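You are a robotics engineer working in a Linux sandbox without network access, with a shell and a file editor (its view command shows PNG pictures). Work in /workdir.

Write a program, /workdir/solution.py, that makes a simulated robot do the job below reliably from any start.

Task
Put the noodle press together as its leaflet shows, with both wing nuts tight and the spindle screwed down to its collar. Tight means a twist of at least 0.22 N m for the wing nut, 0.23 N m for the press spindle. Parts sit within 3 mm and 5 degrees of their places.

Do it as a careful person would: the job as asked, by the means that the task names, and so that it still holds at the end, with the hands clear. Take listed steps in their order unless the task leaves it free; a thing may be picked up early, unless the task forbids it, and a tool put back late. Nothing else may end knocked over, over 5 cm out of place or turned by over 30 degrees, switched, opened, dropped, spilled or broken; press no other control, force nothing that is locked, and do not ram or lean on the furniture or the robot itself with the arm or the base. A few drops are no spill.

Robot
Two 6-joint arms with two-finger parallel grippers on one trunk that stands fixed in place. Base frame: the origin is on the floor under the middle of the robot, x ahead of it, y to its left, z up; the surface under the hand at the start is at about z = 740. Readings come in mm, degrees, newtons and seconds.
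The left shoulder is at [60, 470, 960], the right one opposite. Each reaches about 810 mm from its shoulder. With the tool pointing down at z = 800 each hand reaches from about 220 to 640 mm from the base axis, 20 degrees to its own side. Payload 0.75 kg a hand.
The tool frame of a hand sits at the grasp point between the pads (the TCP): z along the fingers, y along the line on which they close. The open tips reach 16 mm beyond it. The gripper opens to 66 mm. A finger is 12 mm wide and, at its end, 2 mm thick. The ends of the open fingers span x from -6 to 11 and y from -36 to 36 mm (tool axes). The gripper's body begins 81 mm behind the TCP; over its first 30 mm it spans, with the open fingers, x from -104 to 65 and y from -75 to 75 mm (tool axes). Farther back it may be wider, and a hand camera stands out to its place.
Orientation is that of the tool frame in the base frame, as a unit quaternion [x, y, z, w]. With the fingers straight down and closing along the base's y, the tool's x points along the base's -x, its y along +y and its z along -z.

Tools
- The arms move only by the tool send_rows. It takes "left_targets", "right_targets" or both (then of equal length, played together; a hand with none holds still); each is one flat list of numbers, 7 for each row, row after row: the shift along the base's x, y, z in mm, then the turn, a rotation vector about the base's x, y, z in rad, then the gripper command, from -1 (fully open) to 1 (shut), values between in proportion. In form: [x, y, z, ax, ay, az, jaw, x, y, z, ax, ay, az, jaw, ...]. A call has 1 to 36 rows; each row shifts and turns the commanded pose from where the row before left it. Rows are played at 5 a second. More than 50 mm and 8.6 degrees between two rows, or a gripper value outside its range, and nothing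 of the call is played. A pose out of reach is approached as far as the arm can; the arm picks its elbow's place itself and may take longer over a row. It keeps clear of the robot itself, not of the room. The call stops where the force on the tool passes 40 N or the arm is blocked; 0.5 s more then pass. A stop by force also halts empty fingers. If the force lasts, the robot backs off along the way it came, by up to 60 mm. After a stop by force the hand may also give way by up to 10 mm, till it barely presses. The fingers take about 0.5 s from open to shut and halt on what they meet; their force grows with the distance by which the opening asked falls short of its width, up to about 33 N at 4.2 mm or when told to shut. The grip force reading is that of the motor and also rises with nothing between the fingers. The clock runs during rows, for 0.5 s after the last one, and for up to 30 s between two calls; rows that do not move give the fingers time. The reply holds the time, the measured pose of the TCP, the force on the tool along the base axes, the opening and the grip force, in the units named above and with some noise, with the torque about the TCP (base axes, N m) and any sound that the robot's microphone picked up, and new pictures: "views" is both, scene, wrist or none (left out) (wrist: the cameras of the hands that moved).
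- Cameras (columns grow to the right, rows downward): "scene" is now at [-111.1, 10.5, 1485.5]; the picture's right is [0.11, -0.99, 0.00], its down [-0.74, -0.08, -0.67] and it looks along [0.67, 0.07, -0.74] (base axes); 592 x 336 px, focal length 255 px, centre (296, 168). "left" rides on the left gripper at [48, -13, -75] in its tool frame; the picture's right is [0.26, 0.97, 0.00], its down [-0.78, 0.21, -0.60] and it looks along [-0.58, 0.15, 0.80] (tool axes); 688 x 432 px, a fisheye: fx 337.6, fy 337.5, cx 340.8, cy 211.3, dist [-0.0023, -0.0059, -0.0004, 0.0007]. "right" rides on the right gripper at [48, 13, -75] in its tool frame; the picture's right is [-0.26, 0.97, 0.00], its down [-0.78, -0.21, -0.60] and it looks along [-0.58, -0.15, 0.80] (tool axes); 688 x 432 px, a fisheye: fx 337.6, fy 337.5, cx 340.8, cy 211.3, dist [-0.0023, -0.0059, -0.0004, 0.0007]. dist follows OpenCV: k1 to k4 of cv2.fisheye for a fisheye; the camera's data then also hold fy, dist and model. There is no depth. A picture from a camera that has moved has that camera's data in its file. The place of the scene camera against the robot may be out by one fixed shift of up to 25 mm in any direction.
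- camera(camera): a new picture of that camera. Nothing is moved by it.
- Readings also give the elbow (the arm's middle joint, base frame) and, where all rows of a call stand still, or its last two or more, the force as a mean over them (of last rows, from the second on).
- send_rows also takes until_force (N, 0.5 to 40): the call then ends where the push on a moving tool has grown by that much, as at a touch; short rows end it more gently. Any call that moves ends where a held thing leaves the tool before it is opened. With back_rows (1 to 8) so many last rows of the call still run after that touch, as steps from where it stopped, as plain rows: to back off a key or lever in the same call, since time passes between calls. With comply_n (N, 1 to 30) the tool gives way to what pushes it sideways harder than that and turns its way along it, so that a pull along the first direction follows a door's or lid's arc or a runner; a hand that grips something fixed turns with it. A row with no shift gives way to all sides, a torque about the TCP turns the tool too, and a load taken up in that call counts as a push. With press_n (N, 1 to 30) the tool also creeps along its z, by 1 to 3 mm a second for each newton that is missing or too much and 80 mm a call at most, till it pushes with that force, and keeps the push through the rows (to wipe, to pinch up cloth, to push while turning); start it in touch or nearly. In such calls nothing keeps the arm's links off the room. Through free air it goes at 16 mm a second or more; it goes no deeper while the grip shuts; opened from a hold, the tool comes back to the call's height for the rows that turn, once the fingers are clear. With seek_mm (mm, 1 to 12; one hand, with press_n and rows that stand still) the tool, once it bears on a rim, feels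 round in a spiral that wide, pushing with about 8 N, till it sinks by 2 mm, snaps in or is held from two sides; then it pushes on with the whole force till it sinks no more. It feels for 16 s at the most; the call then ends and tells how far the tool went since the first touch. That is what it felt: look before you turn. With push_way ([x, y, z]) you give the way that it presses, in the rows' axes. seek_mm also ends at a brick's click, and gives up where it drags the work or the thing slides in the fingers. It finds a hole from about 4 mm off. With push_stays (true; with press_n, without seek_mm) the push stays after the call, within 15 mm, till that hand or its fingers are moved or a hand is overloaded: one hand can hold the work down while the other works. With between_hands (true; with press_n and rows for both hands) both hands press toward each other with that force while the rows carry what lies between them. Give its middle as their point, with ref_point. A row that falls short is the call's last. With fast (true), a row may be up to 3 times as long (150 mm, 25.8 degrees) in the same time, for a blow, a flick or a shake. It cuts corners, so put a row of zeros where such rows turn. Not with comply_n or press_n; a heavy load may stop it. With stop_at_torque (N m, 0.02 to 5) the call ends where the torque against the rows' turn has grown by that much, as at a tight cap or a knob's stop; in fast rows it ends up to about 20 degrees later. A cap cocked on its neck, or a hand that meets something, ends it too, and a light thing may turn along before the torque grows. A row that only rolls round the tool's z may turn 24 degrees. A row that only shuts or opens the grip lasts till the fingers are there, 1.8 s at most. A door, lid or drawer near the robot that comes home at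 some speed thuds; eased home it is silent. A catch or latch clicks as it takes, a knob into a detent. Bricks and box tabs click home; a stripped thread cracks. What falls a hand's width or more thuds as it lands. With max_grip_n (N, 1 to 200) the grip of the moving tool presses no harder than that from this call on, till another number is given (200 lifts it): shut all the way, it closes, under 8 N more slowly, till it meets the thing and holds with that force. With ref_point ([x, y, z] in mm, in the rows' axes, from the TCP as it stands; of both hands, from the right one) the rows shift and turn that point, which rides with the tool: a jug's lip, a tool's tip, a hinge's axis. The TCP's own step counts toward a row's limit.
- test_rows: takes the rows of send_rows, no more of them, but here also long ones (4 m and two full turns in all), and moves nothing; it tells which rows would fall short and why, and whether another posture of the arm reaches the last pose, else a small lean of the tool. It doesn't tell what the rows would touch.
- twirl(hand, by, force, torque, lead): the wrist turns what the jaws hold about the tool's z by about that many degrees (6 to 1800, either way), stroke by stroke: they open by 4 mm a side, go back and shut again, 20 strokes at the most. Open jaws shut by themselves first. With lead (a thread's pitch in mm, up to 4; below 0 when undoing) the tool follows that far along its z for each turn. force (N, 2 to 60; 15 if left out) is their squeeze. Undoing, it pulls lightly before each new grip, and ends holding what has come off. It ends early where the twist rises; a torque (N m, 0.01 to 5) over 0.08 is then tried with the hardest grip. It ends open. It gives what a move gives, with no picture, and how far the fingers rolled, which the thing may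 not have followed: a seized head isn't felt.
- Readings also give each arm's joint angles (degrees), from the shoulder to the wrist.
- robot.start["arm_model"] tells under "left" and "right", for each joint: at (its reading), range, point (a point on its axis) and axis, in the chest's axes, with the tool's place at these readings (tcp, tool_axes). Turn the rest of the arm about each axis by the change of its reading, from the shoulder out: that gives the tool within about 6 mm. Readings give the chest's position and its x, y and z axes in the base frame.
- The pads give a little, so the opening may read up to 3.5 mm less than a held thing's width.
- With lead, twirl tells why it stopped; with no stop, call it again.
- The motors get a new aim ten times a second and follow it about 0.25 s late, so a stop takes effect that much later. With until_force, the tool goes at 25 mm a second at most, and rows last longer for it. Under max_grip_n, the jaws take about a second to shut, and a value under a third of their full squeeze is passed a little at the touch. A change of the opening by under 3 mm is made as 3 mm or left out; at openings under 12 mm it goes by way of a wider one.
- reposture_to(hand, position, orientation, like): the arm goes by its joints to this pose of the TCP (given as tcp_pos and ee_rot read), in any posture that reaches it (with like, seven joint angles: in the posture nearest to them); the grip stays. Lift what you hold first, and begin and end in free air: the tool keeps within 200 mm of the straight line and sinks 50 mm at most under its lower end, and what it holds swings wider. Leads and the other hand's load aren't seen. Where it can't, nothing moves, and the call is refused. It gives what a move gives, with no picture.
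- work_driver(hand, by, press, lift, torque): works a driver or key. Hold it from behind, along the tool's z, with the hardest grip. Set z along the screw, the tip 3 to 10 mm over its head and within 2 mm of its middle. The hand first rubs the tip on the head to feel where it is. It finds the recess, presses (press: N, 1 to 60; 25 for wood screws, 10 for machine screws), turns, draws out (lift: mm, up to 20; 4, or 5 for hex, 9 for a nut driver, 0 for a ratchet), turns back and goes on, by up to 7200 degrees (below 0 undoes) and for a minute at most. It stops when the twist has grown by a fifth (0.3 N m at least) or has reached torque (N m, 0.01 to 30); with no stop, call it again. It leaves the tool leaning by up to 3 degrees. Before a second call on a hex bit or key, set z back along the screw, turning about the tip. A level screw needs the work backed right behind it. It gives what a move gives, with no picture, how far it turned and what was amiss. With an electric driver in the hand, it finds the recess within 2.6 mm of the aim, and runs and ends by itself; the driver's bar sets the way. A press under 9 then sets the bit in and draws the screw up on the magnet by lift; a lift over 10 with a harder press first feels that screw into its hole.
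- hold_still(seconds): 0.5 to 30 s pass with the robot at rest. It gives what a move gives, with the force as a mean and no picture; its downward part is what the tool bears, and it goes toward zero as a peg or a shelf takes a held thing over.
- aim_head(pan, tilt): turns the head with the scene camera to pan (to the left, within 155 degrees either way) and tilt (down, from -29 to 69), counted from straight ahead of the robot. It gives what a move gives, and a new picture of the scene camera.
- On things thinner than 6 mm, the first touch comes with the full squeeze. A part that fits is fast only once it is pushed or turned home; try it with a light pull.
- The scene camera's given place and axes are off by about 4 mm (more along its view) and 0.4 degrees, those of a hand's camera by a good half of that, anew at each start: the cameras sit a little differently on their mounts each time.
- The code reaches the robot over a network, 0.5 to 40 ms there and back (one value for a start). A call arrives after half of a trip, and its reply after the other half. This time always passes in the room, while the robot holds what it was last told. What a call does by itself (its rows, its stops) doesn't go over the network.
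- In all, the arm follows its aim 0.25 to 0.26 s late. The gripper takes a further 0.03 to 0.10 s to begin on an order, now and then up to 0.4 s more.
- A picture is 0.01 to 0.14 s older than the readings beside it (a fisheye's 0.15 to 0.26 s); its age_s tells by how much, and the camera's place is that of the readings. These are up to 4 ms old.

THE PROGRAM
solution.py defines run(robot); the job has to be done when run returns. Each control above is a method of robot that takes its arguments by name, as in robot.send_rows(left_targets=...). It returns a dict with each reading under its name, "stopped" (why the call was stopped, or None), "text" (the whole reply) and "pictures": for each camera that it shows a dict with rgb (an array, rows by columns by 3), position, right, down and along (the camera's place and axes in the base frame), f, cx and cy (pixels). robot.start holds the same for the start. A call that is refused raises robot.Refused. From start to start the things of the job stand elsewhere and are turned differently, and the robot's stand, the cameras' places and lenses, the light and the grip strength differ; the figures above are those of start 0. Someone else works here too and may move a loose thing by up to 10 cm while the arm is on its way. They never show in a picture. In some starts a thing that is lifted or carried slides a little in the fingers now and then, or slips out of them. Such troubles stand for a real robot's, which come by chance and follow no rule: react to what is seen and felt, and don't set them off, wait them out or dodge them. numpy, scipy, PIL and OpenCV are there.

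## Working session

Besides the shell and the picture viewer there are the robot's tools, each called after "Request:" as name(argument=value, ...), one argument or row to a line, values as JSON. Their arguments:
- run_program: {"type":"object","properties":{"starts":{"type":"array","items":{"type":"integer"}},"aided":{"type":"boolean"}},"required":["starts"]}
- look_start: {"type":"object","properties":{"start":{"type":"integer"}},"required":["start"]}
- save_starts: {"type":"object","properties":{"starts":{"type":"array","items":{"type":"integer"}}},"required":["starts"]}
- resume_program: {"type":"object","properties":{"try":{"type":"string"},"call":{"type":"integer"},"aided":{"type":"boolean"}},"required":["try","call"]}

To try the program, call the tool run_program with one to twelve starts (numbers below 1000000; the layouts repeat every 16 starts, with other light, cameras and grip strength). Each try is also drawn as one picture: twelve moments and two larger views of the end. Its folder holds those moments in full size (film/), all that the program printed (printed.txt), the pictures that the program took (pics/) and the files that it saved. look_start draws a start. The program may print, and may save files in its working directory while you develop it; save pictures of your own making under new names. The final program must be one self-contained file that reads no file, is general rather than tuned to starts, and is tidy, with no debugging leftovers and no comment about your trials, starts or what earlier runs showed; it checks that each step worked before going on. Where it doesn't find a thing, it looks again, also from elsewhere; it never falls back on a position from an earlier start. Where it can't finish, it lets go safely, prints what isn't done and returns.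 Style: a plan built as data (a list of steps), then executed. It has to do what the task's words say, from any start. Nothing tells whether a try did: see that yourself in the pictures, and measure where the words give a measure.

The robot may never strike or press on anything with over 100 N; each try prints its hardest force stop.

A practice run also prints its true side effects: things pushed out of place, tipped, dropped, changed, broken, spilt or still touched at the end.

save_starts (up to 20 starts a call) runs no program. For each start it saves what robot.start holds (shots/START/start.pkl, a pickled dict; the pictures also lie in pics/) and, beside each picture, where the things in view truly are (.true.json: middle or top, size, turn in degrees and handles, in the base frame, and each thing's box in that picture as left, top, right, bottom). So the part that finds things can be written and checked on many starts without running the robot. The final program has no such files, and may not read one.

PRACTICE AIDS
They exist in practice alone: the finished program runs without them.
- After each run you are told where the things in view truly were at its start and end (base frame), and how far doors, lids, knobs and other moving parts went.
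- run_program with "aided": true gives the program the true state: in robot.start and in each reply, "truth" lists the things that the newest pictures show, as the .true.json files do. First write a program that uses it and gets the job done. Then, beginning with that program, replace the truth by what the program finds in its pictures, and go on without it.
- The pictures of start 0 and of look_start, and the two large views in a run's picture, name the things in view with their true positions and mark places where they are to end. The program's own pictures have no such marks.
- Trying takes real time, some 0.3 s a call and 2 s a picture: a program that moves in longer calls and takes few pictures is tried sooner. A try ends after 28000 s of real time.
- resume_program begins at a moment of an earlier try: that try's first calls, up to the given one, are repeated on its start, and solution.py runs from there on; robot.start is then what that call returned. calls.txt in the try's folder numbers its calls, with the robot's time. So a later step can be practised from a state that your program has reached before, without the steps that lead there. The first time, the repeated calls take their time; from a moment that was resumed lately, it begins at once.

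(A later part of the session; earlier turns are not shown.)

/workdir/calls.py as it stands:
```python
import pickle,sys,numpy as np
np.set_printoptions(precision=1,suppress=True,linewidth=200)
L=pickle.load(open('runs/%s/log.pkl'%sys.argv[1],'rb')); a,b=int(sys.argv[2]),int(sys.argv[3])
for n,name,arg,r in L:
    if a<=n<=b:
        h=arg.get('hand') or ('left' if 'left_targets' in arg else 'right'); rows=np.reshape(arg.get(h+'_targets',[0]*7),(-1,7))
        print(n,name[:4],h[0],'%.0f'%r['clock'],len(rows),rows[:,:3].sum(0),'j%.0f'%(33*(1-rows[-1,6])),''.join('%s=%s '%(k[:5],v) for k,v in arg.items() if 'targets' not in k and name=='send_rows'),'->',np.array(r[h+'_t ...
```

Request:
run_program(
  starts=[32,50,52,55,57,61],
  aided=true,
)

```text
start 32: the program ran to its end; ended at 2295 s after 766 calls; force stops 0; side effects: none; picture: runs/040_start32/film.png
truly, at the start (base frame, mm): cradle plate middle [319.0, 354.0, 759.0], turned -107.0 degrees; noodle die middle [558.0, 207.0, 764.0], turned 111.0 degrees; press barrel middle [493.0, 360.0, 789.0], turned -16.0 degrees; piston middle [487.0, 434.0, 769.0], turned 5.0 degrees; spacer sleeve middle [527.0, -157.0, 807.0], turned -90.0 degrees; spacer sleeve middle [527.0, -207.0, 807.0], turned -90.0 degrees; cross bar middle [432.0, 290.0, 760.0], turned -90.0 degrees; wing nut middle [341.0, -124.0, 761.0], turned 100.0 degrees; wing nut middle [614.0, -258.0, 761.0], turned -21.0 degrees; press spindle middle [527.0, -265.0, 803.0], turned 0.0 degrees; press base middle [457.0, 40.0, 857.0], turned -90.0 degrees; noodle press board middle [457.0, 40.0, 746.0], turned -90.0 degrees; drying stand middle [527.0, -215.0, 775.0], turned -90.0 degrees
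truly, at the end (base frame, mm): cradle plate middle [460.0, 39.0, 834.0], turned 91.0 degrees; noodle die middle [459.0, 40.0, 845.0], turned -22.0 degrees; press barrel middle [458.0, 39.0, 881.0], turned -178.0 degrees; piston middle [457.0, 39.0, 872.0], turned -157.0 degrees; spacer sleeve middle [458.0, 109.0, 886.0], turned -59.0 degrees; spacer sleeve middle [460.0, -31.0, 886.0], turned 3.0 degrees; cross bar middle [458.0, 39.0, 939.0], turned -89.0 degrees; wing nut middle [458.0, 109.0, 958.0], turned 82.0 degrees; wing nut middle [460.0, -31.0, 958.0], turned 65.0 degrees; press spindle middle [458.0, 39.0, 950.0], turned 99.0 degrees; drying stand middle [526.0, -217.0, 775.0], turned -90.0 degrees; staff t-shirt middle [624.0, 573.0, 784.0], its own corners (two of the hem, then the upper outer ends) [[530.0, 564.0, 744.0], [634.0, 592.0, 742.0], [543.0, 443.0, 752.0], [554.0, 632.0, 741.0]], the middle of its top edge [735.0, 540.0, 745.0], 12% lying open
sim s by step 0:20 1:112 2:0 3:146 4:80 5:105 6:109 7:121 8:128 9:135 10:394 11:412 12:529
real 3435 s, cpu 209, calls 766

start 50: the program ran to its end; ended at 1708 s after 494 calls; force stops 0; side effects: none; picture: runs/040_start50/film.png
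truly, at the start (base frame, mm): cradle plate middle [342.0, 290.0, 759.0], turned -90.0 degrees; noodle die middle [578.0, 184.0, 764.0], turned 144.0 degrees; press barrel middle [572.0, 295.0, 789.0], turned -90.0 degrees; piston middle [512.0, 365.0, 781.0], turned -90.0 degrees; spacer sleeve middle [527.0, -157.0, 807.0], turned -90.0 degrees; spacer sleeve middle [527.0, -207.0, 807.0], turned -90.0 degrees; cross bar middle [432.0, 290.0, 760.0], turned -90.0 degrees; wing nut middle [589.0, -24.0, 760.0], turned -71.0 degrees; wing nut middle [292.0, -44.0, 760.0], turned 84.0 degrees; press spindle middle [527.0, -265.0, 803.0], turned 0.0 degrees; press base middle [457.0, 40.0, 857.0], turned -90.0 degrees; noodle press board middle [457.0, 40.0, 746.0], turned -90.0 degrees; drying stand middle [527.0, -215.0, 775.0], turned -90.0 degrees
truly, at the end (base frame, mm): cradle plate middle [458.0, 39.0, 834.0], turned 90.0 degrees; noodle die middle [458.0, 38.0, 845.0], turned 132.0 degrees; press barrel middle [458.0, 36.0, 881.0], turned -92.0 degrees; piston middle [458.0, 36.0, 872.0], turned -46.0 degrees; spacer sleeve middle [527.0, -157.0, 807.0], turned -90.0 degrees; spacer sleeve middle [527.0, -207.0, 807.0], turned -90.0 degrees; cross bar middle [432.0, 290.0, 760.0], turned -90.0 degrees; wing nut middle [292.0, -44.0, 760.0], turned 84.0 degrees; press spindle middle [527.0, -265.0, 803.0], turned 0.0 degrees; drying stand middle [527.0, -215.0, 775.0], turned -90.0 degrees; staff t-shirt middle [624.0, 572.0, 784.0], its own corners (two of the hem, then the upper outer ends) [[530.0, 564.0, 744.0], [635.0, 591.0, 742.0], [544.0, 443.0, 752.0], [554.0, 632.0, 741.0]], the middle of its top edge [735.0, 540.0, 745.0], 12% lying open
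 [6 #185 the fingers missed the piston]
 [6 #209 the fingers missed the piston]
 [6 #232 the fingers missed the piston]
 [6 #254 the fingers missed the piston]
 [6 #331 the piston is nowhere to be seen]
 [6 #401 the piston is nowhere to be seen]
 [6 #471 the piston is nowhere to be seen]
 [6 #493 the fingers missed the piston]
FAILED at step 6
sim s by step 0:18 1:54 2:0 3:152 4:94 5:101 6:1284
real 2007 s, cpu 290, calls 494

start 52: the program ran to its end; ended at 2133 s after 749 calls; force stops 0; side effects: none; picture: runs/040_start52/film.png
truly, at the start (base frame, mm): cradle plate middle [276.0, 380.0, 759.0], turned -109.0 degrees; noodle die middle [281.0, 26.0, 764.0], turned -25.0 degrees; press barrel middle [433.0, 449.0, 777.0], turned -57.0 degrees; piston middle [524.0, 381.0, 781.0], turned 132.0 degrees; spacer sleeve middle [477.0, -157.0, 807.0], turned -90.0 degrees; spacer sleeve middle [477.0, -207.0, 807.0], turned -90.0 degrees; cross bar middle [476.0, 264.0, 760.0], turned 158.0 degrees; wing nut middle [389.0, -183.0, 761.0], turned 15.0 degrees; wing nut middle [258.0, -283.0, 761.0], turned -121.0 degrees; press spindle middle [477.0, -265.0, 803.0], turned 0.0 degrees; press base middle [407.0, 40.0, 857.0], turned -90.0 degrees; noodle press board middle [407.0, 40.0, 746.0], turned -90.0 degrees; drying stand middle [477.0, -215.0, 775.0], turned -90.0 degrees; noodle press leaflet middle [709.0, 22.0, 873.0], turned -95.0 degrees; staff t-shirt middle [574.0, 572.0, 784.0], its own corners (two of the hem, then the upper outer ends) [[480.0, 564.0, 744.0], [585.0, 591.0, 742.0], [494.0, 443.0, 752.0], [504.0, 632.0, 741.0]], the middle of its top edge [685.0, 540.0, 745.0], 12% lying open
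truly, at the end (base frame, mm): cradle plate middle [408.0, 39.0, 834.0], turned 90.0 degrees; noodle die middle [408.0, 39.0, 845.0], turned -25.0 degrees; press barrel middle [409.0, 38.0, 881.0], turned 93.0 degrees; piston middle [408.0, 38.0, 872.0], turned -47.0 degrees; spacer sleeve middle [408.0, 109.0, 886.0], turned -36.0 degrees; spacer sleeve middle [407.0, -30.0, 886.0], turned -156.0 degrees; cross bar middle [407.0, 40.0, 939.0], turned -90.0 degrees; wing nut middle [407.0, 110.0, 958.0], turned 64.0 degrees; wing nut middle [407.0, -30.0, 958.0], turned 128.0 degrees; press spindle middle [407.0, 40.0, 950.0], turned 95.0 degrees; drying stand middle [476.0, -216.0, 775.0], turned -90.0 degrees; staff t-shirt middle [574.0, 572.0, 784.0], its own corners (two of the hem, then the upper outer ends) [[480.0, 564.0, 744.0], [585.0, 591.0, 742.0], [494.0, 443.0, 752.0], [504.0, 632.0, 741.0]], the middle of its top edge [685.0, 540.0, 745.0], 12% lying open
 [4 #80 the die is not where it was]
sim s by step 0:18 1:42 2:0 3:166 4:130 5:100 6:101 7:150 8:143 9:116 10:346 11:350 12:467
real 3138 s, cpu 171, calls 749

start 55: the program ran to its end; ended at 2414 s after 816 calls; force stops 0; side effects: none; picture: runs/040_start55/film.png
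truly, at the start (base frame, mm): cradle plate middle [392.0, 240.0, 759.0], turned -90.0 degrees; noodle die middle [584.0, 144.0, 764.0], turned 167.0 degrees; press barrel middle [617.0, 234.0, 789.0], turned -153.0 degrees; piston middle [548.0, 274.0, 781.0], turned -177.0 degrees; spacer sleeve middle [577.0, -207.0, 807.0], turned -90.0 degrees; spacer sleeve middle [577.0, -257.0, 807.0], turned -90.0 degrees; cross bar middle [477.0, 216.0, 760.0], turned 82.0 degrees; wing nut middle [478.0, -284.0, 761.0], turned 25.0 degrees; press spindle middle [577.0, -315.0, 803.0], turned 0.0 degrees; press base middle [507.0, -10.0, 857.0], turned -90.0 degrees; noodle press board middle [507.0, -10.0, 746.0], turned -90.0 degrees
truly, at the end (base frame, mm): cradle plate middle [506.0, -11.0, 834.0], turned -90.0 degrees; noodle die middle [506.0, -12.0, 845.0], turned 171.0 degrees; press barrel middle [505.0, -11.0, 881.0], turned -100.0 degrees; spacer sleeve middle [508.0, 60.0, 886.0], turned -76.0 degrees; spacer sleeve middle [507.0, -80.0, 886.0], turned -9.0 degrees; cross bar middle [507.0, -9.0, 939.0], turned 89.0 degrees; wing nut middle [507.0, 60.0, 958.0], turned 130.0 degrees; wing nut middle [507.0, -80.0, 958.0], turned 173.0 degrees; press spindle middle [507.0, -9.0, 950.0], turned 45.0 degrees; drying stand middle [577.0, -266.0, 775.0], turned -90.0 degrees
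sim s by step 0:21 1:104 2:0 3:125 4:124 5:125 6:106 7:106 8:135 9:115 10:482 11:351 12:609
real 3679 s, cpu 200, calls 816

start 57: the program did not end by itself; ended at 1246 s after 306 calls; force stops 0; side effects: none; picture: runs/040_start57/film.png
truly, at the start (base frame, mm): cradle plate middle [342.0, 190.0, 759.0], turned -90.0 degrees; noodle die middle [572.0, -161.0, 764.0], turned -166.0 degrees; press barrel middle [572.0, 195.0, 789.0], turned -90.0 degrees; piston middle [495.0, 200.0, 781.0], turned 9.0 degrees; spacer sleeve middle [527.0, -257.0, 807.0], turned -90.0 degrees; spacer sleeve middle [527.0, -307.0, 807.0], turned -90.0 degrees; cross bar middle [432.0, 190.0, 760.0], turned -90.0 degrees; wing nut middle [298.0, 60.0, 761.0], turned -7.0 degrees; wing nut middle [363.0, -236.0, 761.0], turned 85.0 degrees; press spindle middle [527.0, -365.0, 803.0], turned 0.0 degrees; press base middle [457.0, -60.0, 857.0], turned -90.0 degrees; noodle press board middle [457.0, -60.0, 746.0], turned -90.0 degrees; drying stand middle [527.0, -315.0, 775.0], turned -90.0 degrees; staff t-shirt middle [624.0, 473.0, 784.0], its own corners (two of the hem, then the upper outer ends) [[530.0, 464.0, 744.0], [634.0, 492.0, 742.0], [543.0, 343.0, 752.0], [554.0, 532.0, 741.0]], the middle of its top edge [735.0, 440.0, 745.0], 12% lying open; noodle press leaflet middle [769.0, -66.0, 873.0], turned -94.0 degrees
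truly, at the end (base frame, mm): cradle plate middle [341.0, 103.0, 783.0], turned -101.0 degrees; noodle die middle [572.0, -161.0, 764.0], turned -166.0 degrees; press barrel middle [572.0, 195.0, 789.0], turned -90.0 degrees; piston middle [495.0, 200.0, 781.0], turned 9.0 degrees; spacer sleeve middle [527.0, -257.0, 807.0], turned -90.0 degrees; spacer sleeve middle [527.0, -307.0, 807.0], turned -90.0 degrees; cross bar middle [432.0, 190.0, 760.0], turned -90.0 degrees; wing nut middle [301.0, 59.0, 760.0], turned -7.0 degrees; wing nut middle [364.0, -232.0, 760.0], turned 85.0 degrees; press spindle middle [527.0, -365.0, 803.0], turned 0.0 degrees; drying stand middle [527.0, -315.0, 775.0], turned -90.0 degrees; staff t-shirt middle [624.0, 473.0, 784.0], its own corners (two of the hem, then the upper outer ends) [[530.0, 464.0, 744.0], [634.0, 492.0, 742.0], [543.0, 343.0, 752.0], [554.0, 532.0, 741.0]], the middle of its top edge [735.0, 440.0, 745.0], 12% lying open; folded staff t-shirt middle [457.0, 731.0, 769.0], turned -89.0 degrees; folded staff t-shirt middle [451.0, 725.0, 750.0], turned -91.0 degrees
 [3 #40 the cradle has slipped out of the fingers]
 [3 #107 the cradle is nowhere to be seen]
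 [3 #176 the cradle is nowhere to be seen]
 [3 #245 the cradle is nowhere to be seen]

start 61: the program ran to its end; ended at 2644 s after 895 calls; force stops 1, the hardest at 47 N; side effects: none; picture: runs/040_start61/film.png
truly, at the start (base frame, mm): cradle plate middle [392.0, 340.0, 759.0], turned -90.0 degrees; noodle die middle [617.0, 261.0, 764.0], turned -11.0 degrees; press barrel middle [583.0, 398.0, 789.0], turned 29.0 degrees; piston middle [509.0, 497.0, 769.0], turned 48.0 degrees; spacer sleeve middle [577.0, -107.0, 807.0], turned -90.0 degrees; spacer sleeve middle [577.0, -157.0, 807.0], turned -90.0 degrees; cross bar middle [482.0, 340.0, 760.0], turned -90.0 degrees; wing nut middle [629.0, -275.0, 761.0], turned -154.0 degrees; wing nut middle [348.0, -55.0, 761.0], turned -55.0 degrees; press spindle middle [577.0, -215.0, 803.0], turned 0.0 degrees; press base middle [507.0, 90.0, 857.0], turned -90.0 degrees; noodle press board middle [507.0, 90.0, 746.0], turned -90.0 degrees; drying stand middle [577.0, -165.0, 775.0], turned -90.0 degrees
truly, at the end (base frame, mm): cradle plate middle [509.0, 88.0, 834.0], turned 91.0 degrees; noodle die middle [508.0, 89.0, 845.0], turned -70.0 degrees; press barrel middle [507.0, 90.0, 881.0], turned -150.0 degrees; piston middle [508.0, 89.0, 872.0], turned -117.0 degrees; spacer sleeve middle [508.0, 159.0, 886.0], turned -46.0 degrees; spacer sleeve middle [510.0, 19.0, 886.0], turned 17.0 degrees; cross bar middle [509.0, 88.0, 939.0], turned -89.0 degrees; wing nut middle [509.0, 19.0, 958.0], turned 138.0 degrees; wing nut middle [508.0, 159.0, 958.0], turned 99.0 degrees; press spindle middle [509.0, 88.0, 950.0], turned 56.0 degrees
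 [11 #461 the nut right has slipped out of the fingers]
sim s by step 0:23 1:57 2:0 3:156 4:78 5:91 6:140 7:179 8:141 9:109 10:351 11:879 12:437
real 4030 s, cpu 238, calls 895
```

```bash
cd /workdir && awk '/=== STEP 6/{p=1} p' runs/040_start50/log.txt | head -48 | cut -c1-190; echo; tail -5 runs/040_start57/printed.txt; ls runs/040_start57 | grep -v "^ov" ; awk '/=== STEP 3/{p=1} p' runs/040_start57/log.txt | grep -v " look " | head -24 | cut -c1-190; tail -3 runs/040_start57/log.txt | cut -c1-200; tail -3 runs/040_start57/calls.txt | cut -c1-200
```

```text
=== STEP 6 drop the piston into the barrel, seat up
 #141 look left | base 0.76/130 z0.7 | board 0.75/60 z0.8
 #144 look left | base 0.70/115 z0.9 | board 0.65/54 z0.6
    lay piston at[512 366 781] t0 err[-0.4  0.7 -0.1] y-90 t0 dz2.0 
    lay piston at[512 366 781] t0 err[-0.4  0.7 -0.1] y-90 t0 dz0.0 
    examine piston True 
    plan_carry PLAN piston l 0.3 fall42 pt[ 0  0 52] w41 take 20/90 put 20/135 
 #147 look left | base 0.61/121 z0.3 | board 0.56/33 z0.8 | piston 0.82/116 z0.6 at[512 366 781] t0 err[-0.5  1.4 -0.3] y-90 t0
 #149 look left | base 0.63/112 z0.4 | board 0.50/26 z0.7 | piston 0.60/101 z1.1 at[512 366 780] t0 err[-0.5  1.4 -0.5] y-90 t0
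    settle 0.7|6 1.5|-1
    take width 39.9 grip off [-0.5  0.   0.3] [0.  0.1 0. ] 
 #155 look left | base 0.48/67 z1.2 | piston 0.51/101 z0.5 at[456  40 963] t1 err[-0.7  0.3 -1.6] y-45 t1 | barrel 0.52/73 z1.5 at[457  38 881] t0 err[-1.2 -0.2  0. ] y-90 t0
 #158 look right | base 0.67/197 z1.4 | piston 0.58/61 z2.1 at[456  40 965] t0 err[-0.9  0.2 -0.3] y-45 t1 | barrel 0.67/111 z3.3 at[457  37 880] t0 err[-0.9 -0.9 -0.9] y-90 t0
    settle 2.9|12 1.7|-1 0.1|0
 #161 look right | base 0.65/192 z0.6 | piston 0.58/68 z1.3 at[457  37 953] t0 err[-0.5  0.2 -0.1] y-46 t0 | barrel 0.70/100 z1.3 at[457  37 880] t0 err[-0.9 -1.  -1.1] y-90 t0
    line_up [ 0.2 -0.3 80.7] [-0.   0.1 -0.2] doubt 0.50 
 #163 look right | base 0.66/194 z0.5 | piston 0.50/40 z0.4 at[458  37 935] t0 err[-0.1 -0.4  0.3] y-45 t0 | barrel 0.65/94 z0.8 at[457  37 880] t0 err[-1.  -1.  -1.2] y-90 t0
    enter True feel=False off [ 0.2 -1.2 63. ] [-0.  -0.2 -0. ] 
      glide to 137 [  1.5  -2.5 134.8] [-0.2 -0.4 45.3] F[1. 0. 2.]
    lower [ 0.3 -1.  43.3] [-0.3 -0.3  0.2] 
 #170 look left | base 0.69/134 z0.6 | board 0.70/26 z1.2
 #173 look left | base 0.77/202 z0.8 | board 0.70/29 z0.3
    seen_in_seat piston [ 0.6 -0.8 21.7] [-1.4 -2.4  0. ] at[457  40 894] t3 err[-2.5  2.5 21.9] y-45 t0 
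 #175 look left | base 0.75/253 z0.8 | board 0.72/49 z0.5
 #177 look left | base 0.64/155 z0.7 | board 0.58/32 z0.2
    hunt piston 7/0.38[443 114 785] 5/0.51[439 -10 770] 
    lay piston at[459  38 893] t8 err[ 0.5  1.3 20.6] y-45 t0 dz0.0 
    lay piston at[459  38 893] t8 err[ 0.5  1.3 20.6] y-45 t0 dz0.0 
    examine piston True 
    plan_carry PLAN piston l 0.4 fall36 pt[ 0  0 52] w41 take 27/98 put 20/104 
 #179 look left | base 0.67/207 z0.8 | board 0.72/36 z0.3 | piston 0.40/43 z0.4 at[460  39 893] t8 err[ 1.1  1.8 20.6] y-45 t0
 #181 look left | base 0.63/210 z0.7 | board 0.72/26 z0.2 | piston 0.14/18 z0.2 NO at[460  39 893] t8 err[ 1.1  1.8 20.6] y-45 t0
    settle 0.4|3
 [6 #185 the fingers missed the piston]
Setback at 'drop the piston into the barrel, seat up': the fingers missed the piston.
 #188 look left | base 0.69/146 z1.0 | board 0.72/48 z0.4
 #190 look left | base 0.84/224 z1.9 | board 0.56/23 z1.1 NO
 #193 look left | base 0.69/167 z0.9 | board 0.64/46 z0.1
    seen_in_seat piston [ 0.4 -0.9 22.3] [-2.2 -1.5  0. ] at[458  40 895] t3 err[-1.4  2.7 22.5] y-45 t0 
 #196 look left | base 0.62/140 z1.1 | board 0.59/32 z0.4
 #198 look left | base 0.77/265 z1.2 | board 0.73/48 z1.0
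    hunt piston 19/0.72[441  -8 788] 17/0.61[442  28 788] 
    lay piston at[459  36 892] t10 err[-0.4 -0.9 20.4] y-45 t0 dz0.0 
    lay piston at[459  36 892] t10 err[-0.4 -0.9 20.4] y-45 t0 dz0.0 
    examine piston True 
    plan_carry PLAN piston l 0.5 fall36 pt[ 0  0 52] w41 take 38/172 put 30/164 
 #201 look left | base 0.63/85 z0.7 | board 0.77/77 z0.1 | piston 0.26/26 z0.3 NO at[459  36 892] t10 err[-0.4 -0.9 20.4] y-45 t0
 #203 look left | base 0.59/127 z1.0 | board 0.75/56 z0.1 | piston 0.29/37 z0.8 at[459  34 892] t10 err[ 0.1 -3.2 20.5] y-45 t0

 [3 #40 the cradle has slipped out of the fingers]
 [3 #107 the cradle is nowhere to be seen]
 [3 #176 the cradle is nowhere to be seen]
 [3 #245 the cradle is nowhere to be seen]
calls.txt
cp_01.pkl
cp_02.pkl
cp_03.pkl
film
film.png
log.txt
pics
printed.txt
shots.pkl
solution.py
=== STEP 3 slide the cradle plate down the rods
    lay cradle at[342 190 759] t0 err[ 0.4 -0.5  0.1] y-90 t0 dz1.5 
    examine cradle True 
    plan_carry PLAN cradle l 2.8 fall90 pt[28  0 12] w7 take 35/90 put 35/90 
    settle 2.2|7 3.5|-0 2.0|-0 1.5|1
    take width 6.1 grip off [ 0.5  0.  -1.9] [ 0.  -0.5  0. ] 
 #40 send_rows STOPPED stopped in row 8 (left hand): the held thing left the tool; the commanded pose is now the measured one []
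 [3 #40 the cradle has slipped out of the fingers]
Setback at 'slide the cradle plate down the rods': the cradle has slipped out of the fingers.
    hunt cradle -11/0.26[552 347 740] -97/0.15[266 154 737] (6s)
    hunt cradle -67/0.21[500 277 746] -67/0.21[500 277 746] 
    examine cradle False 
    hunt cradle -66/0.22[313  87 736] -108/0.20[311 219 753] 
    examine cradle False 
    hunt cradle -47/0.21[225 -27 742] -146/0.18[ 545 -108  755] (13s)
    hunt cradle -67/0.19[318 -19 745] -67/0.19[318 -19 745] 
    examine cradle False 
    hunt cradle -52/0.24[350  94 758] -104/0.18[348  97 760] 
    examine cradle False 
    hunt cradle -5/0.29[ 593 -344  753] -134/0.14[434 135 748] (11s)
    hunt cradle 12/0.31[ 594 -339  744] -25/0.26[ 592 -265  739] 
    examine cradle False 
    hunt cradle -50/0.24[ 212 -107  737] -50/0.24[ 212 -107  737] 
    examine cradle False 
 #301 look right | base 0.64/266 z0.6 | board 0.68/50 z0.9
 #304 look right | base 0.68/174 z0.7 | board 0.67/64 z0.7
 #306 look scene | base 0.65/73 z0.2 | board 0.77/65 z0.1
304 1239.7 s send_rows
305 1246.2 s send_rows
306 1246.2 s camera
```

```bash
cd /workdir && python3 calls.py 040_start57 33 41 | cut -c1-220; dmesg 2>/dev/null | grep -i -E "oom|killed" | tail -3; free -m; cat /sys/fs/cgroup/memory.max /sys/fs/cgroup/memory.events 2>/dev/null; for r in runs/03[7-9]_* runs/040_*; do grep -A12 "PLAN cradle" $r/log.txt 2>/dev/null | grep -E "PLAN|take width|slipped" | head -3 | sed 's/plan_carry PLAN cradle//; s/grip off//; s/  */ /g' | tr '\n' ' ' | cut -c1-170; echo $r | cut -c6-; done
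```

```text
               total        used        free      shared  buff/cache   available
Mem:            3984         347        3614          13         250        3637
Swap:              0           0           0
037_start1
037_start11
037_start13
037_start14
037_start15
037_start2
037_start3
037_start5
038_start16
 l 1.1 fall0 pt[28 0 12] w7 take 10/-90 put 10/90   take width 6.0 [-0.3 0. 0.6] [0. 0.1 0. ] (36s) 
038_start17
 l 1.4 fall20 pt[28 0 12] w7 take 15/-91 put 15/89   take width 6.0 [-0.3 0. 1.3] [0. 0.1 0. ]  
038_start18
038_start19
 r 2.1 fall20 pt[28 0 12] w7 take 20/-90 put 20/-90   take width 6.2 [-1.8 0. 0.4] [ 0. -0.6 0. ]  
038_start21
 l 3.7 fall100 pt[28 0 12] w7 take 45/90 put 45/90   take width 6.2 [-0.3 0. -0.4] [0. 0.3 0. ]  
038_start22
038_start24
 l 1.0 fall0 pt[28 0 12] w7 take 10/-85 put 10/90   take width 6.1 [ 0.5 0. -0.2] [0. 0.2 0. ]  
038_start27
038_start28
 l 1.4 fall0 pt[28 0 12] w7 take 10/-90 put 10/90   take width 6.1 [-0. 0. 1.2] [ 0. -0.1 0. ]   [3 #38 the cradle has slipped out of the fingers] 
038_start29
 l 2.7 fall90 pt[28 0 12] w7 take 35/-85 put 35/90   take width 6.1 [-0.5 0. 0.9] [ 0. -0. 0.]  
038_start30
038_start31
 l 1.2 fall0 pt[28 0 12] w7 take 10/-107 put 10/90   take width 6.2 [ 0.1 0. -2.4] [ 0. -0.2 0. ]  
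039_start32
 l 1.5 fall20 pt[28 0 12] w7 take 15/-109 put 15/90   take width 6.2 [ 0.3 0. -2.4] [ 0. -0.4 0. ]  
039_start35
 l 3.9 fall100 pt[28 0 12] w7 take 45/90 put 45/90   take width 6.2 [ 1. 0. -1.6] [ 0. -0.1 0. ]  
039_start38
 r 1.8 fall20 pt[28 0 12] w7 take 20/-91 put 20/-91   take width 6.0 [2.1 0. 0.8] [ 0. -0.1 0. ]  
039_start40
 l 1.4 fall20 pt[28 0 12] w7 take 15/-90 put 15/90   take width 6.2 [ 2.6 0. -0.4] [ 0. -0. 0.]  
039_start44
 l 1.0 fall0 pt[28 0 12] w7 take 10/-98 put 10/91   take width 6.0 [ 0.1 0. -3.1] [ 0. -0.2 0. ]  
039_start47
 l 1.1 fall0 pt[28 0 12] w7 take 10/-106 put 10/91   take width 6.2 [ 0.6 0. -2.4] [ 0. -0. 0.]  
040_start32
 l 1.5 fall20 pt[28 0 12] w7 take 15/-90 put 15/90   take width 6.2 [ 2.7 0. -1.5] [0. 0.1 0. ]  
040_start50
 l 1.1 fall0 pt[28 0 12] w7 take 10/-109 put 10/91   take width 6.1 [-1. 0. -2.] [ 0. -0.4 0. ]  
040_start52
 l 2.8 fall90 pt[28 0 12] w7 take 35/90 put 35/90   take width 6.0 [-1.1 0. -2. ] [ 0. -0.2 0. ]  
040_start55
 l 2.8 fall90 pt[28 0 12] w7 take 35/90 put 35/90   take width 6.1 [ 0.5 0. -1.9] [ 0. -0.5 0. ]   [3 #40 the cradle has slipped out of the fingers] 
040_start57
 l 1.4 fall0 pt[28 0 12] w7 take 10/-90 put 10/90   take width 6.2 [ 0.6 0. -1. ] [ 0. -0. 0.]  
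040_start61Traceback (most recent call last):
  File "/workdir/calls.py", line 3, in <module>
    L=pickle.load(open('runs/%s/log.pkl'%sys.argv[1],'rb')); a,b=int(sys.argv[2]),int(sys.argv[3])
                  ~~~~^^^^^^^^^^^^^^^^^^^^^^^^^^^^^^^^^^^^
FileNotFoundError: [Errno 2] No such file or directory: 'runs/040_start57/log.pkl'
```

View /workdir/runs/040_start57/film.png

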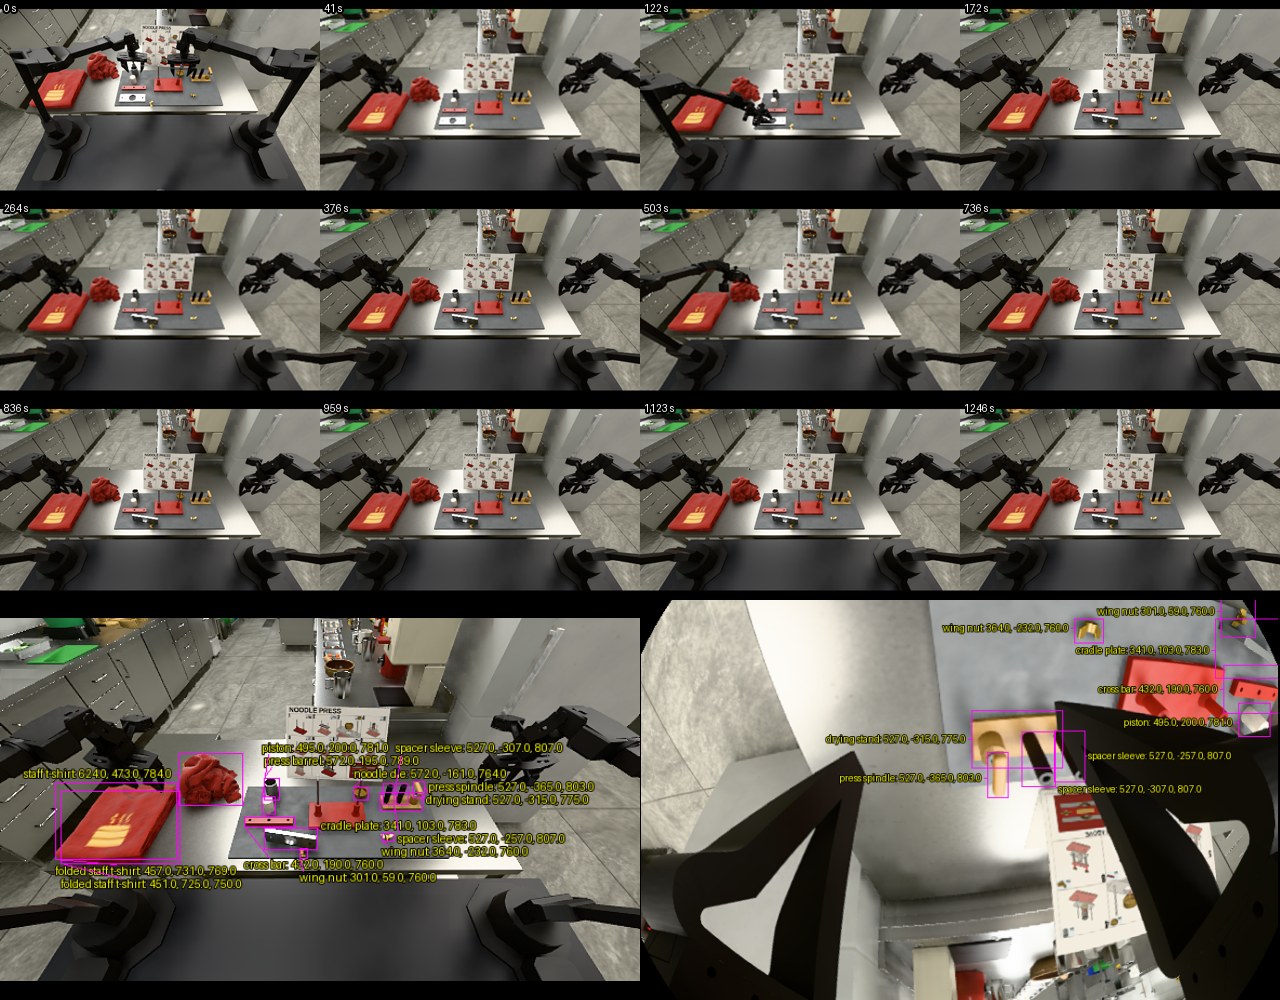

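```bash
cd /workdir && sed -n 78,240p src/i_grasps.py; sed -n 20,42p src/j_layout.py; grep -n "found\[\|\.found\|tried" src/*.py | cut -c1-140
```

```text
def rough_grasps(rig, name):
    """More ways to take a part that is hard to reach: a nut across its hub from any side, all else with the tool askew."""
    T = rig.where(name)
    if kind_of(name) == "nut":
        hub, foot = apply(T, 7 * Z), apply(T, KIT["nut"].corners)[:, 2].min()
        points = [(*apply(inv(T), np.r_[hub[:2], foot + height]), height / 12) for height in (12, 16, 21)]
        grasps = np.concatenate([pinches(points, opening - 18, opening, range(0, 61, 6), spin[:3, 0] @ T[:3, :3], -T[2, :3], False)
                                 for spin in spins(24) for opening in (42, 58)])
    else:
        ways = [(tilt, roll, back) for tilt in range(-26, 27, 13) for roll in range(-44, 45, 22) for back in (0, 5) if tilt or roll]
        grasps = np.tile(handling(name).grasps, (len(ways), 1))
        for askew, (tilt, roll, back) in zip(grasps, ways):
            askew["first"] = askew["tool"] @ about(PAD, rot(X, tilt) @ rot(Z, roll)) @ pose(-back * Z)
            askew["cost"] += 1 + (abs(tilt) + abs(roll)) / 40 + back / 5
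            askew["opening"] = np.minimum(askew["opening"] + abs(roll) / 3, FULL_OPENING)
        grasps = grasps.ravel()
        grasps["fits"] = False
    tips = np.vstack([cloud.groups.reshape(-1, 4)[:, :3] + 0.01 * side * Y for side, cloud in FINGER_CLOUDS.items()])
    tips = tips[tips[:, 2] > -20]
    return grasps[[shape_of(name).distance(apply(tool, tips + np.sign(tips * Y) * opening / 2), True).min() > 2.5
                   for tool, opening in grasps[["first", "opening"]]]]


def ease(rig, hand, parts, grasps, rises, bodies, slack=np.inf):
    """What it costs to hold parts at these poses by these grasps, at each of some rises and those before it.

    The result is rises x parts x grasps. The fingers are open by the slack, or as for taking the part.
    """
    tools = (parts[:, None] @ grasps["tool"]).reshape(-1, 4, 4)
    opening = np.tile(np.minimum(grasps["opening"], grasps["width"] + slack), len(parts))
    cost, room = np.where(tools[:, 2, 2] < -0.1, 0.0, np.inf), np.full((2, len(tools)), ROOMY)
    first, costs = None, []
    for rise in rises:
        q = rig.belief.joints(hand, pose(rise * Z) @ tools)
        first = q if first is None else first
        cost = np.maximum(cost, strain(q) + np.where(np.abs(q - first).max(1) < 1.2, 0, np.inf))
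        ok = np.flatnonzero(np.isfinite(cost) & (room.min(0) > 0))
        if len(ok):
            room[:, ok] = np.minimum(room[:, ok], hand_clearance(*rig.belief.links(hand, q[ok]), opening[ok], bodies))
        costs.append(np.where(room.min(0) > 0, cost + 0.8 * np.exp(-np.maximum(room, 0) / [[2], [6]]).sum(0), np.inf))
    return np.reshape(costs, (len(rises), len(parts), len(grasps)))


class Carry:
    """A way to move a part: with this hand, taking it as if it stood at start, by this grasp, to end.

    fall is how far over its seat it is let go, or None if end is only a stop-over; retreat is how far the hand then rises.
    """

    def __init__(self, cost, name, hand, start, grasp, end, fall=None):
        self.cost, self.name, self.hand, self.start, self.grasp, self.end, self.fall = cost, name, hand, start, grasp, end, fall
        self.retreat = 30 if fall is None else max(handling(name).entry - fall, 25)


def lift_for(rig, name):
    """How far a part has to be lifted straight up to be free."""
    cloud, bodies = PART_CLOUDS[kind_of(name)], rig.bodies([name])
    rises = np.arange(25, 220, 5.0)
    room = cloud.clearance(np.array([shifted(rig.where(name), rise * Z) for rise in rises]), bodies)
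    return rises[np.argmax(room > 10)]


def taking_costs(rig, name, bodies):
    """Grasps and, for each hand, what it costs to take a part by them, as if it lay in each of its like poses."""
    how, rises = handling(name), np.linspace(max(lift_for(rig, name), 55), 0, 4)
    parts = rig.where(name) @ how.likes

    def costs_of(grasps):
        before = grasps.copy()
        before["tool"] = grasps["first"]
        costs = {hand: ease(rig, hand, parts, before, rises, bodies)[-1] + grasps["cost"] for hand in HANDS}
        for hand, missed in rig.misses:
            costs[hand] += np.exp(-np.sum(((parts[:, None] @ grasps["first"] - missed) / [0.5, 0.5, 0.5, 30]) ** 2, (2, 3)))
        return grasps, costs

    grasps, costs = costs_of(how.grasps)
    return (grasps, costs) if min(cost.min() for cost in costs.values()) < 2 else costs_of(np.r_[grasps, rough_grasps(rig, name)])


def putting_costs(rig, hand, name, grasps, bodies):
    """The heights at which a part may be let go, the ways round in which it fits, and the costs: falls x ends x grasps."""
    how = handling(name)
    ends = seat_of(rig, name) @ spins(2 if how.span else 24)
    falls = np.unique(np.linspace(*how.falls, 1 + int(np.ceil(np.ptp(how.falls) / 10))))[::-1]
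    costs = ease(rig, hand, ends, grasps, np.r_[np.arange(how.entry + 20, falls[0] + 5, -25), falls], bodies, 10)[-len(falls):]
    return falls, ends, costs + (falls - falls[-1])[:, None, None] / 50 + np.where(grasps["fits"], 0, np.inf)


def plan_carry(rig, name, later=None):
    """The best way to bring a part to its seat or, failing that, to a spot from which it can be brought there.

    If its turn only comes later, when these bodies are about, then it is always brought to such a spot.
    """
    how, bodies = handling(name), rig.keep_out + rig.bodies([name])
    grasps, taking = taking_costs(rig, name, bodies)

    def carry_by(hand, k, cost, end, fall=None):
        start = rig.where(name) @ how.likes[taking[hand][:, k].argmin()] @ grasps[k]["first"] @ inv(grasps[k]["tool"])
        return Carry(cost, name, hand, start, grasps[k], end, fall)

    plans, onward_costs = [], {}
    for hand in HANDS:
        falls, ends, putting = putting_costs(rig, hand, name, how.grasps, later or bodies)
        onward_costs[hand] = putting.min((0, 1)) + how.grasps["cost"]
        cost = taking[hand].min(0)[:len(how.grasps)] + putting + (np.inf if later else 0)
        f, e, k = np.unravel_index(cost.argmin(), cost.shape)
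        plans.append(carry_by(hand, k, cost[f, e, k], ends[e], falls[f]))
    takes = {hand: cheapest(taking[hand].min(0)) for hand in HANDS}
    puts = {hand: cheapest(onward_costs[hand], 100) for hand in HANDS}
    for rests, steady in stop_overs(rig, name):
        if min(plan.cost for plan in plans) < STOP_OVER + 1.5 or not any(map(len, takes.values())):
            break

        def there(hand, chosen, around):
            alike = (rests[:, None] @ how.likes).reshape(-1, 4, 4)
            return ease(rig, hand, alike, grasps[chosen], (50, 0), around)[-1].reshape(len(rests), len(how.likes), -1)

        onward = np.full(len(rests), 6 + angle_between(rests[0, :3, 2], Z) / 45)  # with one more stop-over
        for hand in HANDS if steady else ():
            cost = there(hand, puts[hand], later or bodies) + onward_costs[hand][puts[hand]]
            onward = np.minimum(onward, cost.min((1, 2), initial=np.inf))
        for hand in filter(lambda hand: len(takes[hand]), HANDS):
            cost = there(hand, takes[hand], bodies) + taking[hand].min(0)[takes[hand]] + onward[:, None, None] + STOP_OVER
            r, s, k = np.unravel_index(cost.argmin(), cost.shape)
            plans.append(carry_by(hand, takes[hand][k], cost[r, s, k], rests[r] @ how.likes[s]))
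    plan = min(plans, key=lambda plan: plan.cost)
    if not np.isfinite(plan.cost):
        raise Setback("there is no way to take the " + name)
    return plan


def cheapest(costs, most=24):
    order = np.argsort(costs)[:most]
    return order[np.isfinite(costs[order])]


def has_room(rig, name, poses):
    """Whether a part at these poses lies wholly on the board, clear of all else."""
    on_board = np.array([rig.inland(apply(T, shape_of(name).corners)).min() > 6 for T in poses])
    return on_board & (PART_CLOUDS[kind_of(name)].clearance(poses, rig.keep_out[1:] + rig.bodies([name, "board"])) > 8)


def stop_overs(rig, name, count=4):
    """Sets of poses in which a part can be let go on the board, in easy reach and with room around it; and whether it then stays so."""
    how, shape = handling(name), shape_of(name)
    grid = apply(rig.where("board"), [(x, y, 0) for x in range(-135, 136, 15) for y in range(-340, 341, 20)])
    grid = grid[np.any([has_room(rig, name, np.array([pose(p) @ spin for p in grid])) for spin in spins(4)[:2]], 0)]
    bodies = rig.keep_out[1:] + rig.bodies([name, "board"])
    room = np.min([body.distance(apply(inv(T), grid + lift * Z)) for body, T in bodies for lift in (5, 15)], 0)
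    far = np.max([np.linalg.norm(grid - shoulder(hand), axis=1) for hand in HANDS], 0)
    score = np.minimum(room, 70) - 0.3 * np.maximum(far - 580, 0) + 0.3 * np.minimum(rig.inland(grid), 80)
    steady = how.rests + [rig.where(name)[:3, :3]] * (kind_of(name) == "nut" and rig.belief.carrier(name) is None)
    for _ in range(count if len(grid) else 0):
        spot = grid[score.argmax()]
        score = score - 1000 * (np.linalg.norm(grid - spot, axis=1) < 80)
        for k, R in enumerate(steady + how.topples):
            poses = pose(spot) @ spins(1 if how.turns > 2 and R is UPRIGHT else 24) @ resting(shape, R, np.zeros(3))
            if has_room(rig, name, poses).any():
                yield poses[has_room(rig, name, poses)], k < len(steady)


def floor_of(rig, near=None, reach=0):
    """A function that gives the height of what a part may lie on at some points, or nan where it isn't looked for."""
    patches = [(inv(rig.where(name)), *patch) for name, *patch in FLOORS if name in rig.belief.anchors]

    def floor(points):
        heights = np.full(len(points), np.nan)
        for frame, low, high, height in patches:
            local = apply(frame, points)[:, :2]
            heights[np.all((local > low) & (local < high), 1)] = height
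        return heights if near is None else np.where(np.linalg.norm((points - near)[:, :2], axis=1) < reach, heights, np.nan)

    return floor


def keep_out_zones(board):
    """The table, the robot's own deck and arm mounts, and what lies beyond the board's far and left edges."""
    leaflet = Shape().hull(np.array([(x, y, z) for y in (-300, 340) for x, z in ((185, -12), (400, -12), (250, 260), (400, 260))]), WHITE)
    heap = Shape().drum(95, -12, 135, RED, (167, 530))
    zones = [(block((-300, -1200, 640), (1200, 1200, TABLE_TOP)), np.eye(4)), (block((-300, -620, 640), (180, 620, 840)), np.eye(4)),
             (leaflet, board), (heap, board)]
    return zones + [(block((-75, -75, -130), (75, 75, 50)), pose(shoulder(hand))) for hand in HANDS]
src/h_rig.py:9:    """Something didn't go as planned; the step may be tried again."""
src/h_rig.py:285:        view.owner, view.found, view.tried = camera, {}, {}
src/h_rig.py:324:            view.tried[name] = fit
src/h_rig.py:327:        view.found[name] = self.belief.observe(lambda x: inv(view.camera(x)) @ frame(x), measure)
src/h_rig.py:329:        return view.found[name]
src/k_look.py:98:        if view.found["base"]:
src/k_look.py:179:    tried = []
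src/k_look.py:182:        views, most = None, len(tried) + 2
src/k_look.py:185:            if len(tried) < most and all(np.linalg.norm(point - earlier) > 30 for earlier in tried):
src/k_look.py:186:                tried.append(point)
src/k_move.py:57:        return rig.look(hand, "board", name).found[name]
src/k_move.py:99:    if not view.found[name]:
src/k_move.py:102:    return bool(view.found[name])
```

```bash
cd /workdir && for r in runs/03[0-9]_* runs/040_*; do grep -B3 -A0 "\[.*slipped" $r/log.txt 2>/dev/null | sed 's/; the commanded.*//; s/| base.*//; s/grip off.*//; s/  */ /g; s/has slipped out of the fingers//; s/send_rows STOPPED stopped//' | cut -c1-70 | tr '\n' ';' | sed 's/--;/\n/g'; grep -q slipped $r/log.txt 2>/dev/null && echo " $r"; done; grep -h "slid in the" runs/03[0-9]_*/log.txt runs/040_*/log.txt | sort | uniq -c; awk '/=== STEP 11/{p=1} /=== STEP 12/{p=0} p' runs/040_start61/log.txt | grep -v -E " look |roll |engage|settle|glide|stir" | cut -c1-170 | head -50
```

```text
 settle 0.6|5 0.8|-0; take width 31.6 ; #299  in row 5 (left hand): the held thing left the tool; [9 #299 the bar ];
 #511 look left ; line_up [-0.2 0.3 13.8] [-0.3 -0.1 0. ] doubt 1.39 ; #512  in row 9 (right hand): the held thing left the tool; [11 #512 the nut right ];
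 take width 37.6 ; #564  in row 17 (right hand): the held thing left the tool; #564 ['heard: thud']; [11 #564 the nut right ]; runs/034_start10
 #58 look right ; #62  in row 8 (right hand): the held thing left the tool; #65 look left ;TRIAL T1 z750 up88 roll+21 | w39 y-6 tilt46 lean42 incl+11 skew10 gent;
 #108 look right ; #111  in row 8 (right hand): the held thing left the tool; #116 look left ;TRIAL T3 z758 up90 roll-19 | w39 y-6 tilt54 lean36 incl+1 skew20 full ; runs/037_start15
 #166  in row 14 (right hand): the held thing left the tool; #166 ['heard: thud']; #169 look left ;TRIAL T6 z763 up0 roll-0 | w39 y-2 tilt21 lean21 incl-0 skew10 gentle ; runs/037_start2
 #43 look right ; #44  in row 6 (right hand): the held thing left the tool; #47 look right ;TRIAL T0 z759 up90 roll+0 | w39 y-6 tilt50 lean40 incl+0 skew0 gentle ;
 #112  in row 7 (left hand): the held thing left the tool; #112 ['heard: thud, thud']; #115 look right ;TRIAL T2 z748 up121 roll+1 | w39 y+6 tilt14 lean135 incl+1 skew0 full ; runs/037_start3
 settle 2.2|3 0.8|1; take width 6.1 ; #38  in row 5 (left hand): the held thing left the tool; [3 #38 the cradle ];
 take width 6.1 ; #62  in row 32 (left hand): the held thing left the tool; #62 ['heard: thud']; [3 #62 the cradle ]; runs/038_start29
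 #82 look right ; glide to 189 [ 1.4 0.5 191.5] [ 1.1 -0.6 -179.6] F[-3. 5. -3.]; #84  in row 7 (left hand): the held thing left the tool; [3 #84 the cradle ]; runs/038_start30
 #368 look right ; line_up [ 0.4 -0.3 12.6] [0.2 0.1 0. ] doubt 0.78 ; #369  in row 8 (left hand): the held thing left the tool; [10 #369 the nut left ]; runs/039_start38
 #344 look right ; line_up [-0.3 0.4 12.4] [-0.3 0.2 -0.1] doubt 0.66 ; #345  in row 8 (left hand): the held thing left the tool; [10 #345 the nut left ]; runs/039_start47
 settle 2.2|7 3.5|-0 2.0|-0 1.5|1; take width 6.1 ; #40  in row 8 (left hand): the held thing left the tool; [3 #40 the cradle ]; runs/040_start57
 #454 look right ; settle 1.1|7 1.6|-2 0.5|0; #461  in row 3 (right hand): the held thing left the tool; [11 #461 the nut right ]; runs/040_start61
=== STEP 11 screw the second wing nut tight
    hunt nut right 39/0.42[ 637 -286  759] 39/0.42[ 637 -286  759] (6s)
    lay nut right at[ 631 -275  761] t91 err[ 0.  -1.1  1.3] y-154 t90 dz2.5 
    examine nut right True (7s)
    plan_carry PLAN nut right r 12.2 VIA[ 425 -160  761] pt[1 3 7] w40 take 12/-120 put 12/-105 (6s)
 #461 send_rows STOPPED stopped in row 3 (right hand): the held thing left the tool; the commanded pose is now the measured one []
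 [11 #461 the nut right has slipped out of the fingers]
Setback at 'screw the second wing nut tight': the nut right has slipped out of the fingers.
 #466 ['heard: thud']
    hunt nut right 2/0.30[ 565 -243  769] -19/0.15[ 593 -246  769] (6s)
    hunt nut right 18/0.57[ 613 -162  777] -26/0.20[ 556 -238  780] (5s)
    examine nut right False (6s)
    hunt nut right -32/0.14[263 402 745] -32/0.14[263 402 745] (3s)
    examine nut right False (4s)
    hunt nut right -11/0.23[ 365 -326  748] -27/0.15[ 542 -223  769] (16s)
    hunt nut right 64/0.49[ 363 -328  753] 58/0.47[ 363 -328  753] (5s)
    lay nut right at[ 356 -334  748] t122 err[-0.3  0.   0.2] y-36 t124 dz1.5 
    examine nut right True (6s)
    plan_carry PLAN nut right r 2.2 fall0 pt[ 0  6 16] w39 take 42/-127 put 80/-105 
 #509 send_rows STOPPED stopped in row 2 (right hand): the force on the tool passed its limit at 47 N (the readings are from after the stop); the commanded pose is now th
    take width 39.3 grip off [ 0.1  0.  -1.6] [ 0.  -1.3  0. ] 
    line_up [ 0.6 -0.4 13.6] [ 0.1 -0.1  0.2] doubt 0.74 
    enter True feel=False off [-0.2 -0.3 -0.9] [-0.5  0.1 -0. ] 
    lower [-0.2 -0.3 -0.9] [-0.5  0.1 -0. ] 
    seen_in_seat nut right [-0.   0.1 -1.4] [  0.2   0.2 -15.3] at[508  21 964] t0 err[ 0.6  0.5 -1.2] y164 t0 
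 #611 send_rows STOPPED stopped in row 17 (left hand): the torque grew by the amount asked; the commanded pose is now the measured one []
    seen_in_seat nut right [ 0.2 -0.2 -8.1] [-0.6 -0.4 94.7] at[508  20 957] t0 err[ 1.   0.4 -0.9] y-84 t0 
 #647 send_rows STOPPED stopped in row 36 (left hand): the torque grew by the amount asked; the commanded pose is now the measured one []
    seen_in_seat nut right [ 0.2 -0.6 -8.7] [  0.5  -0.7 162.7] at[510  20 957] t0 err[ 0.3  0.9 -1.5] y163 t0 
 #686 send_rows STOPPED stopped in row 11 (left hand): the torque grew by the amount asked; the commanded pose is now the measured one []
    seen_in_seat nut right [ 0.3 -0.3 -8.7] [ -0.   -1.  152.7] at[511  20 957] t0 err[ 0.9  0.5 -1.4] y153 t0 
 #709 send_rows STOPPED stopped in row 10 (left hand): the torque grew by the amount asked; the commanded pose is now the measured one []
    seen_in_seat nut right [-0.1 -0.2 -8.8] [  0.5   0.3 -30.8] at[511  19 956] t0 err[ 1.2  0.3 -1.6] y148 t0 
 #732 send_rows STOPPED stopped in row 11 (left hand): the torque grew by the amount asked; the commanded pose is now the measured one []
    seen_in_seat nut right [ 0.2 -0.  -8.8] [  0.   -0.8 142.6] at[511  19 956] t0 err[ 1.2  0.2 -1.6] y143 t0 
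 #756 send_rows STOPPED stopped in row 10 (left hand): the torque grew by the amount asked; the commanded pose is now the measured one []
    seen_in_seat nut right [ 0.  -0.2 -8.6] [  1.    0.2 -40.8] at[511  19 957] t0 err[ 1.3  0.1 -1.4] y138 t0 
=== END 11 True 879 s sim 1368 real
CHECKPOINT 12 call 767 clock 2203.5
```

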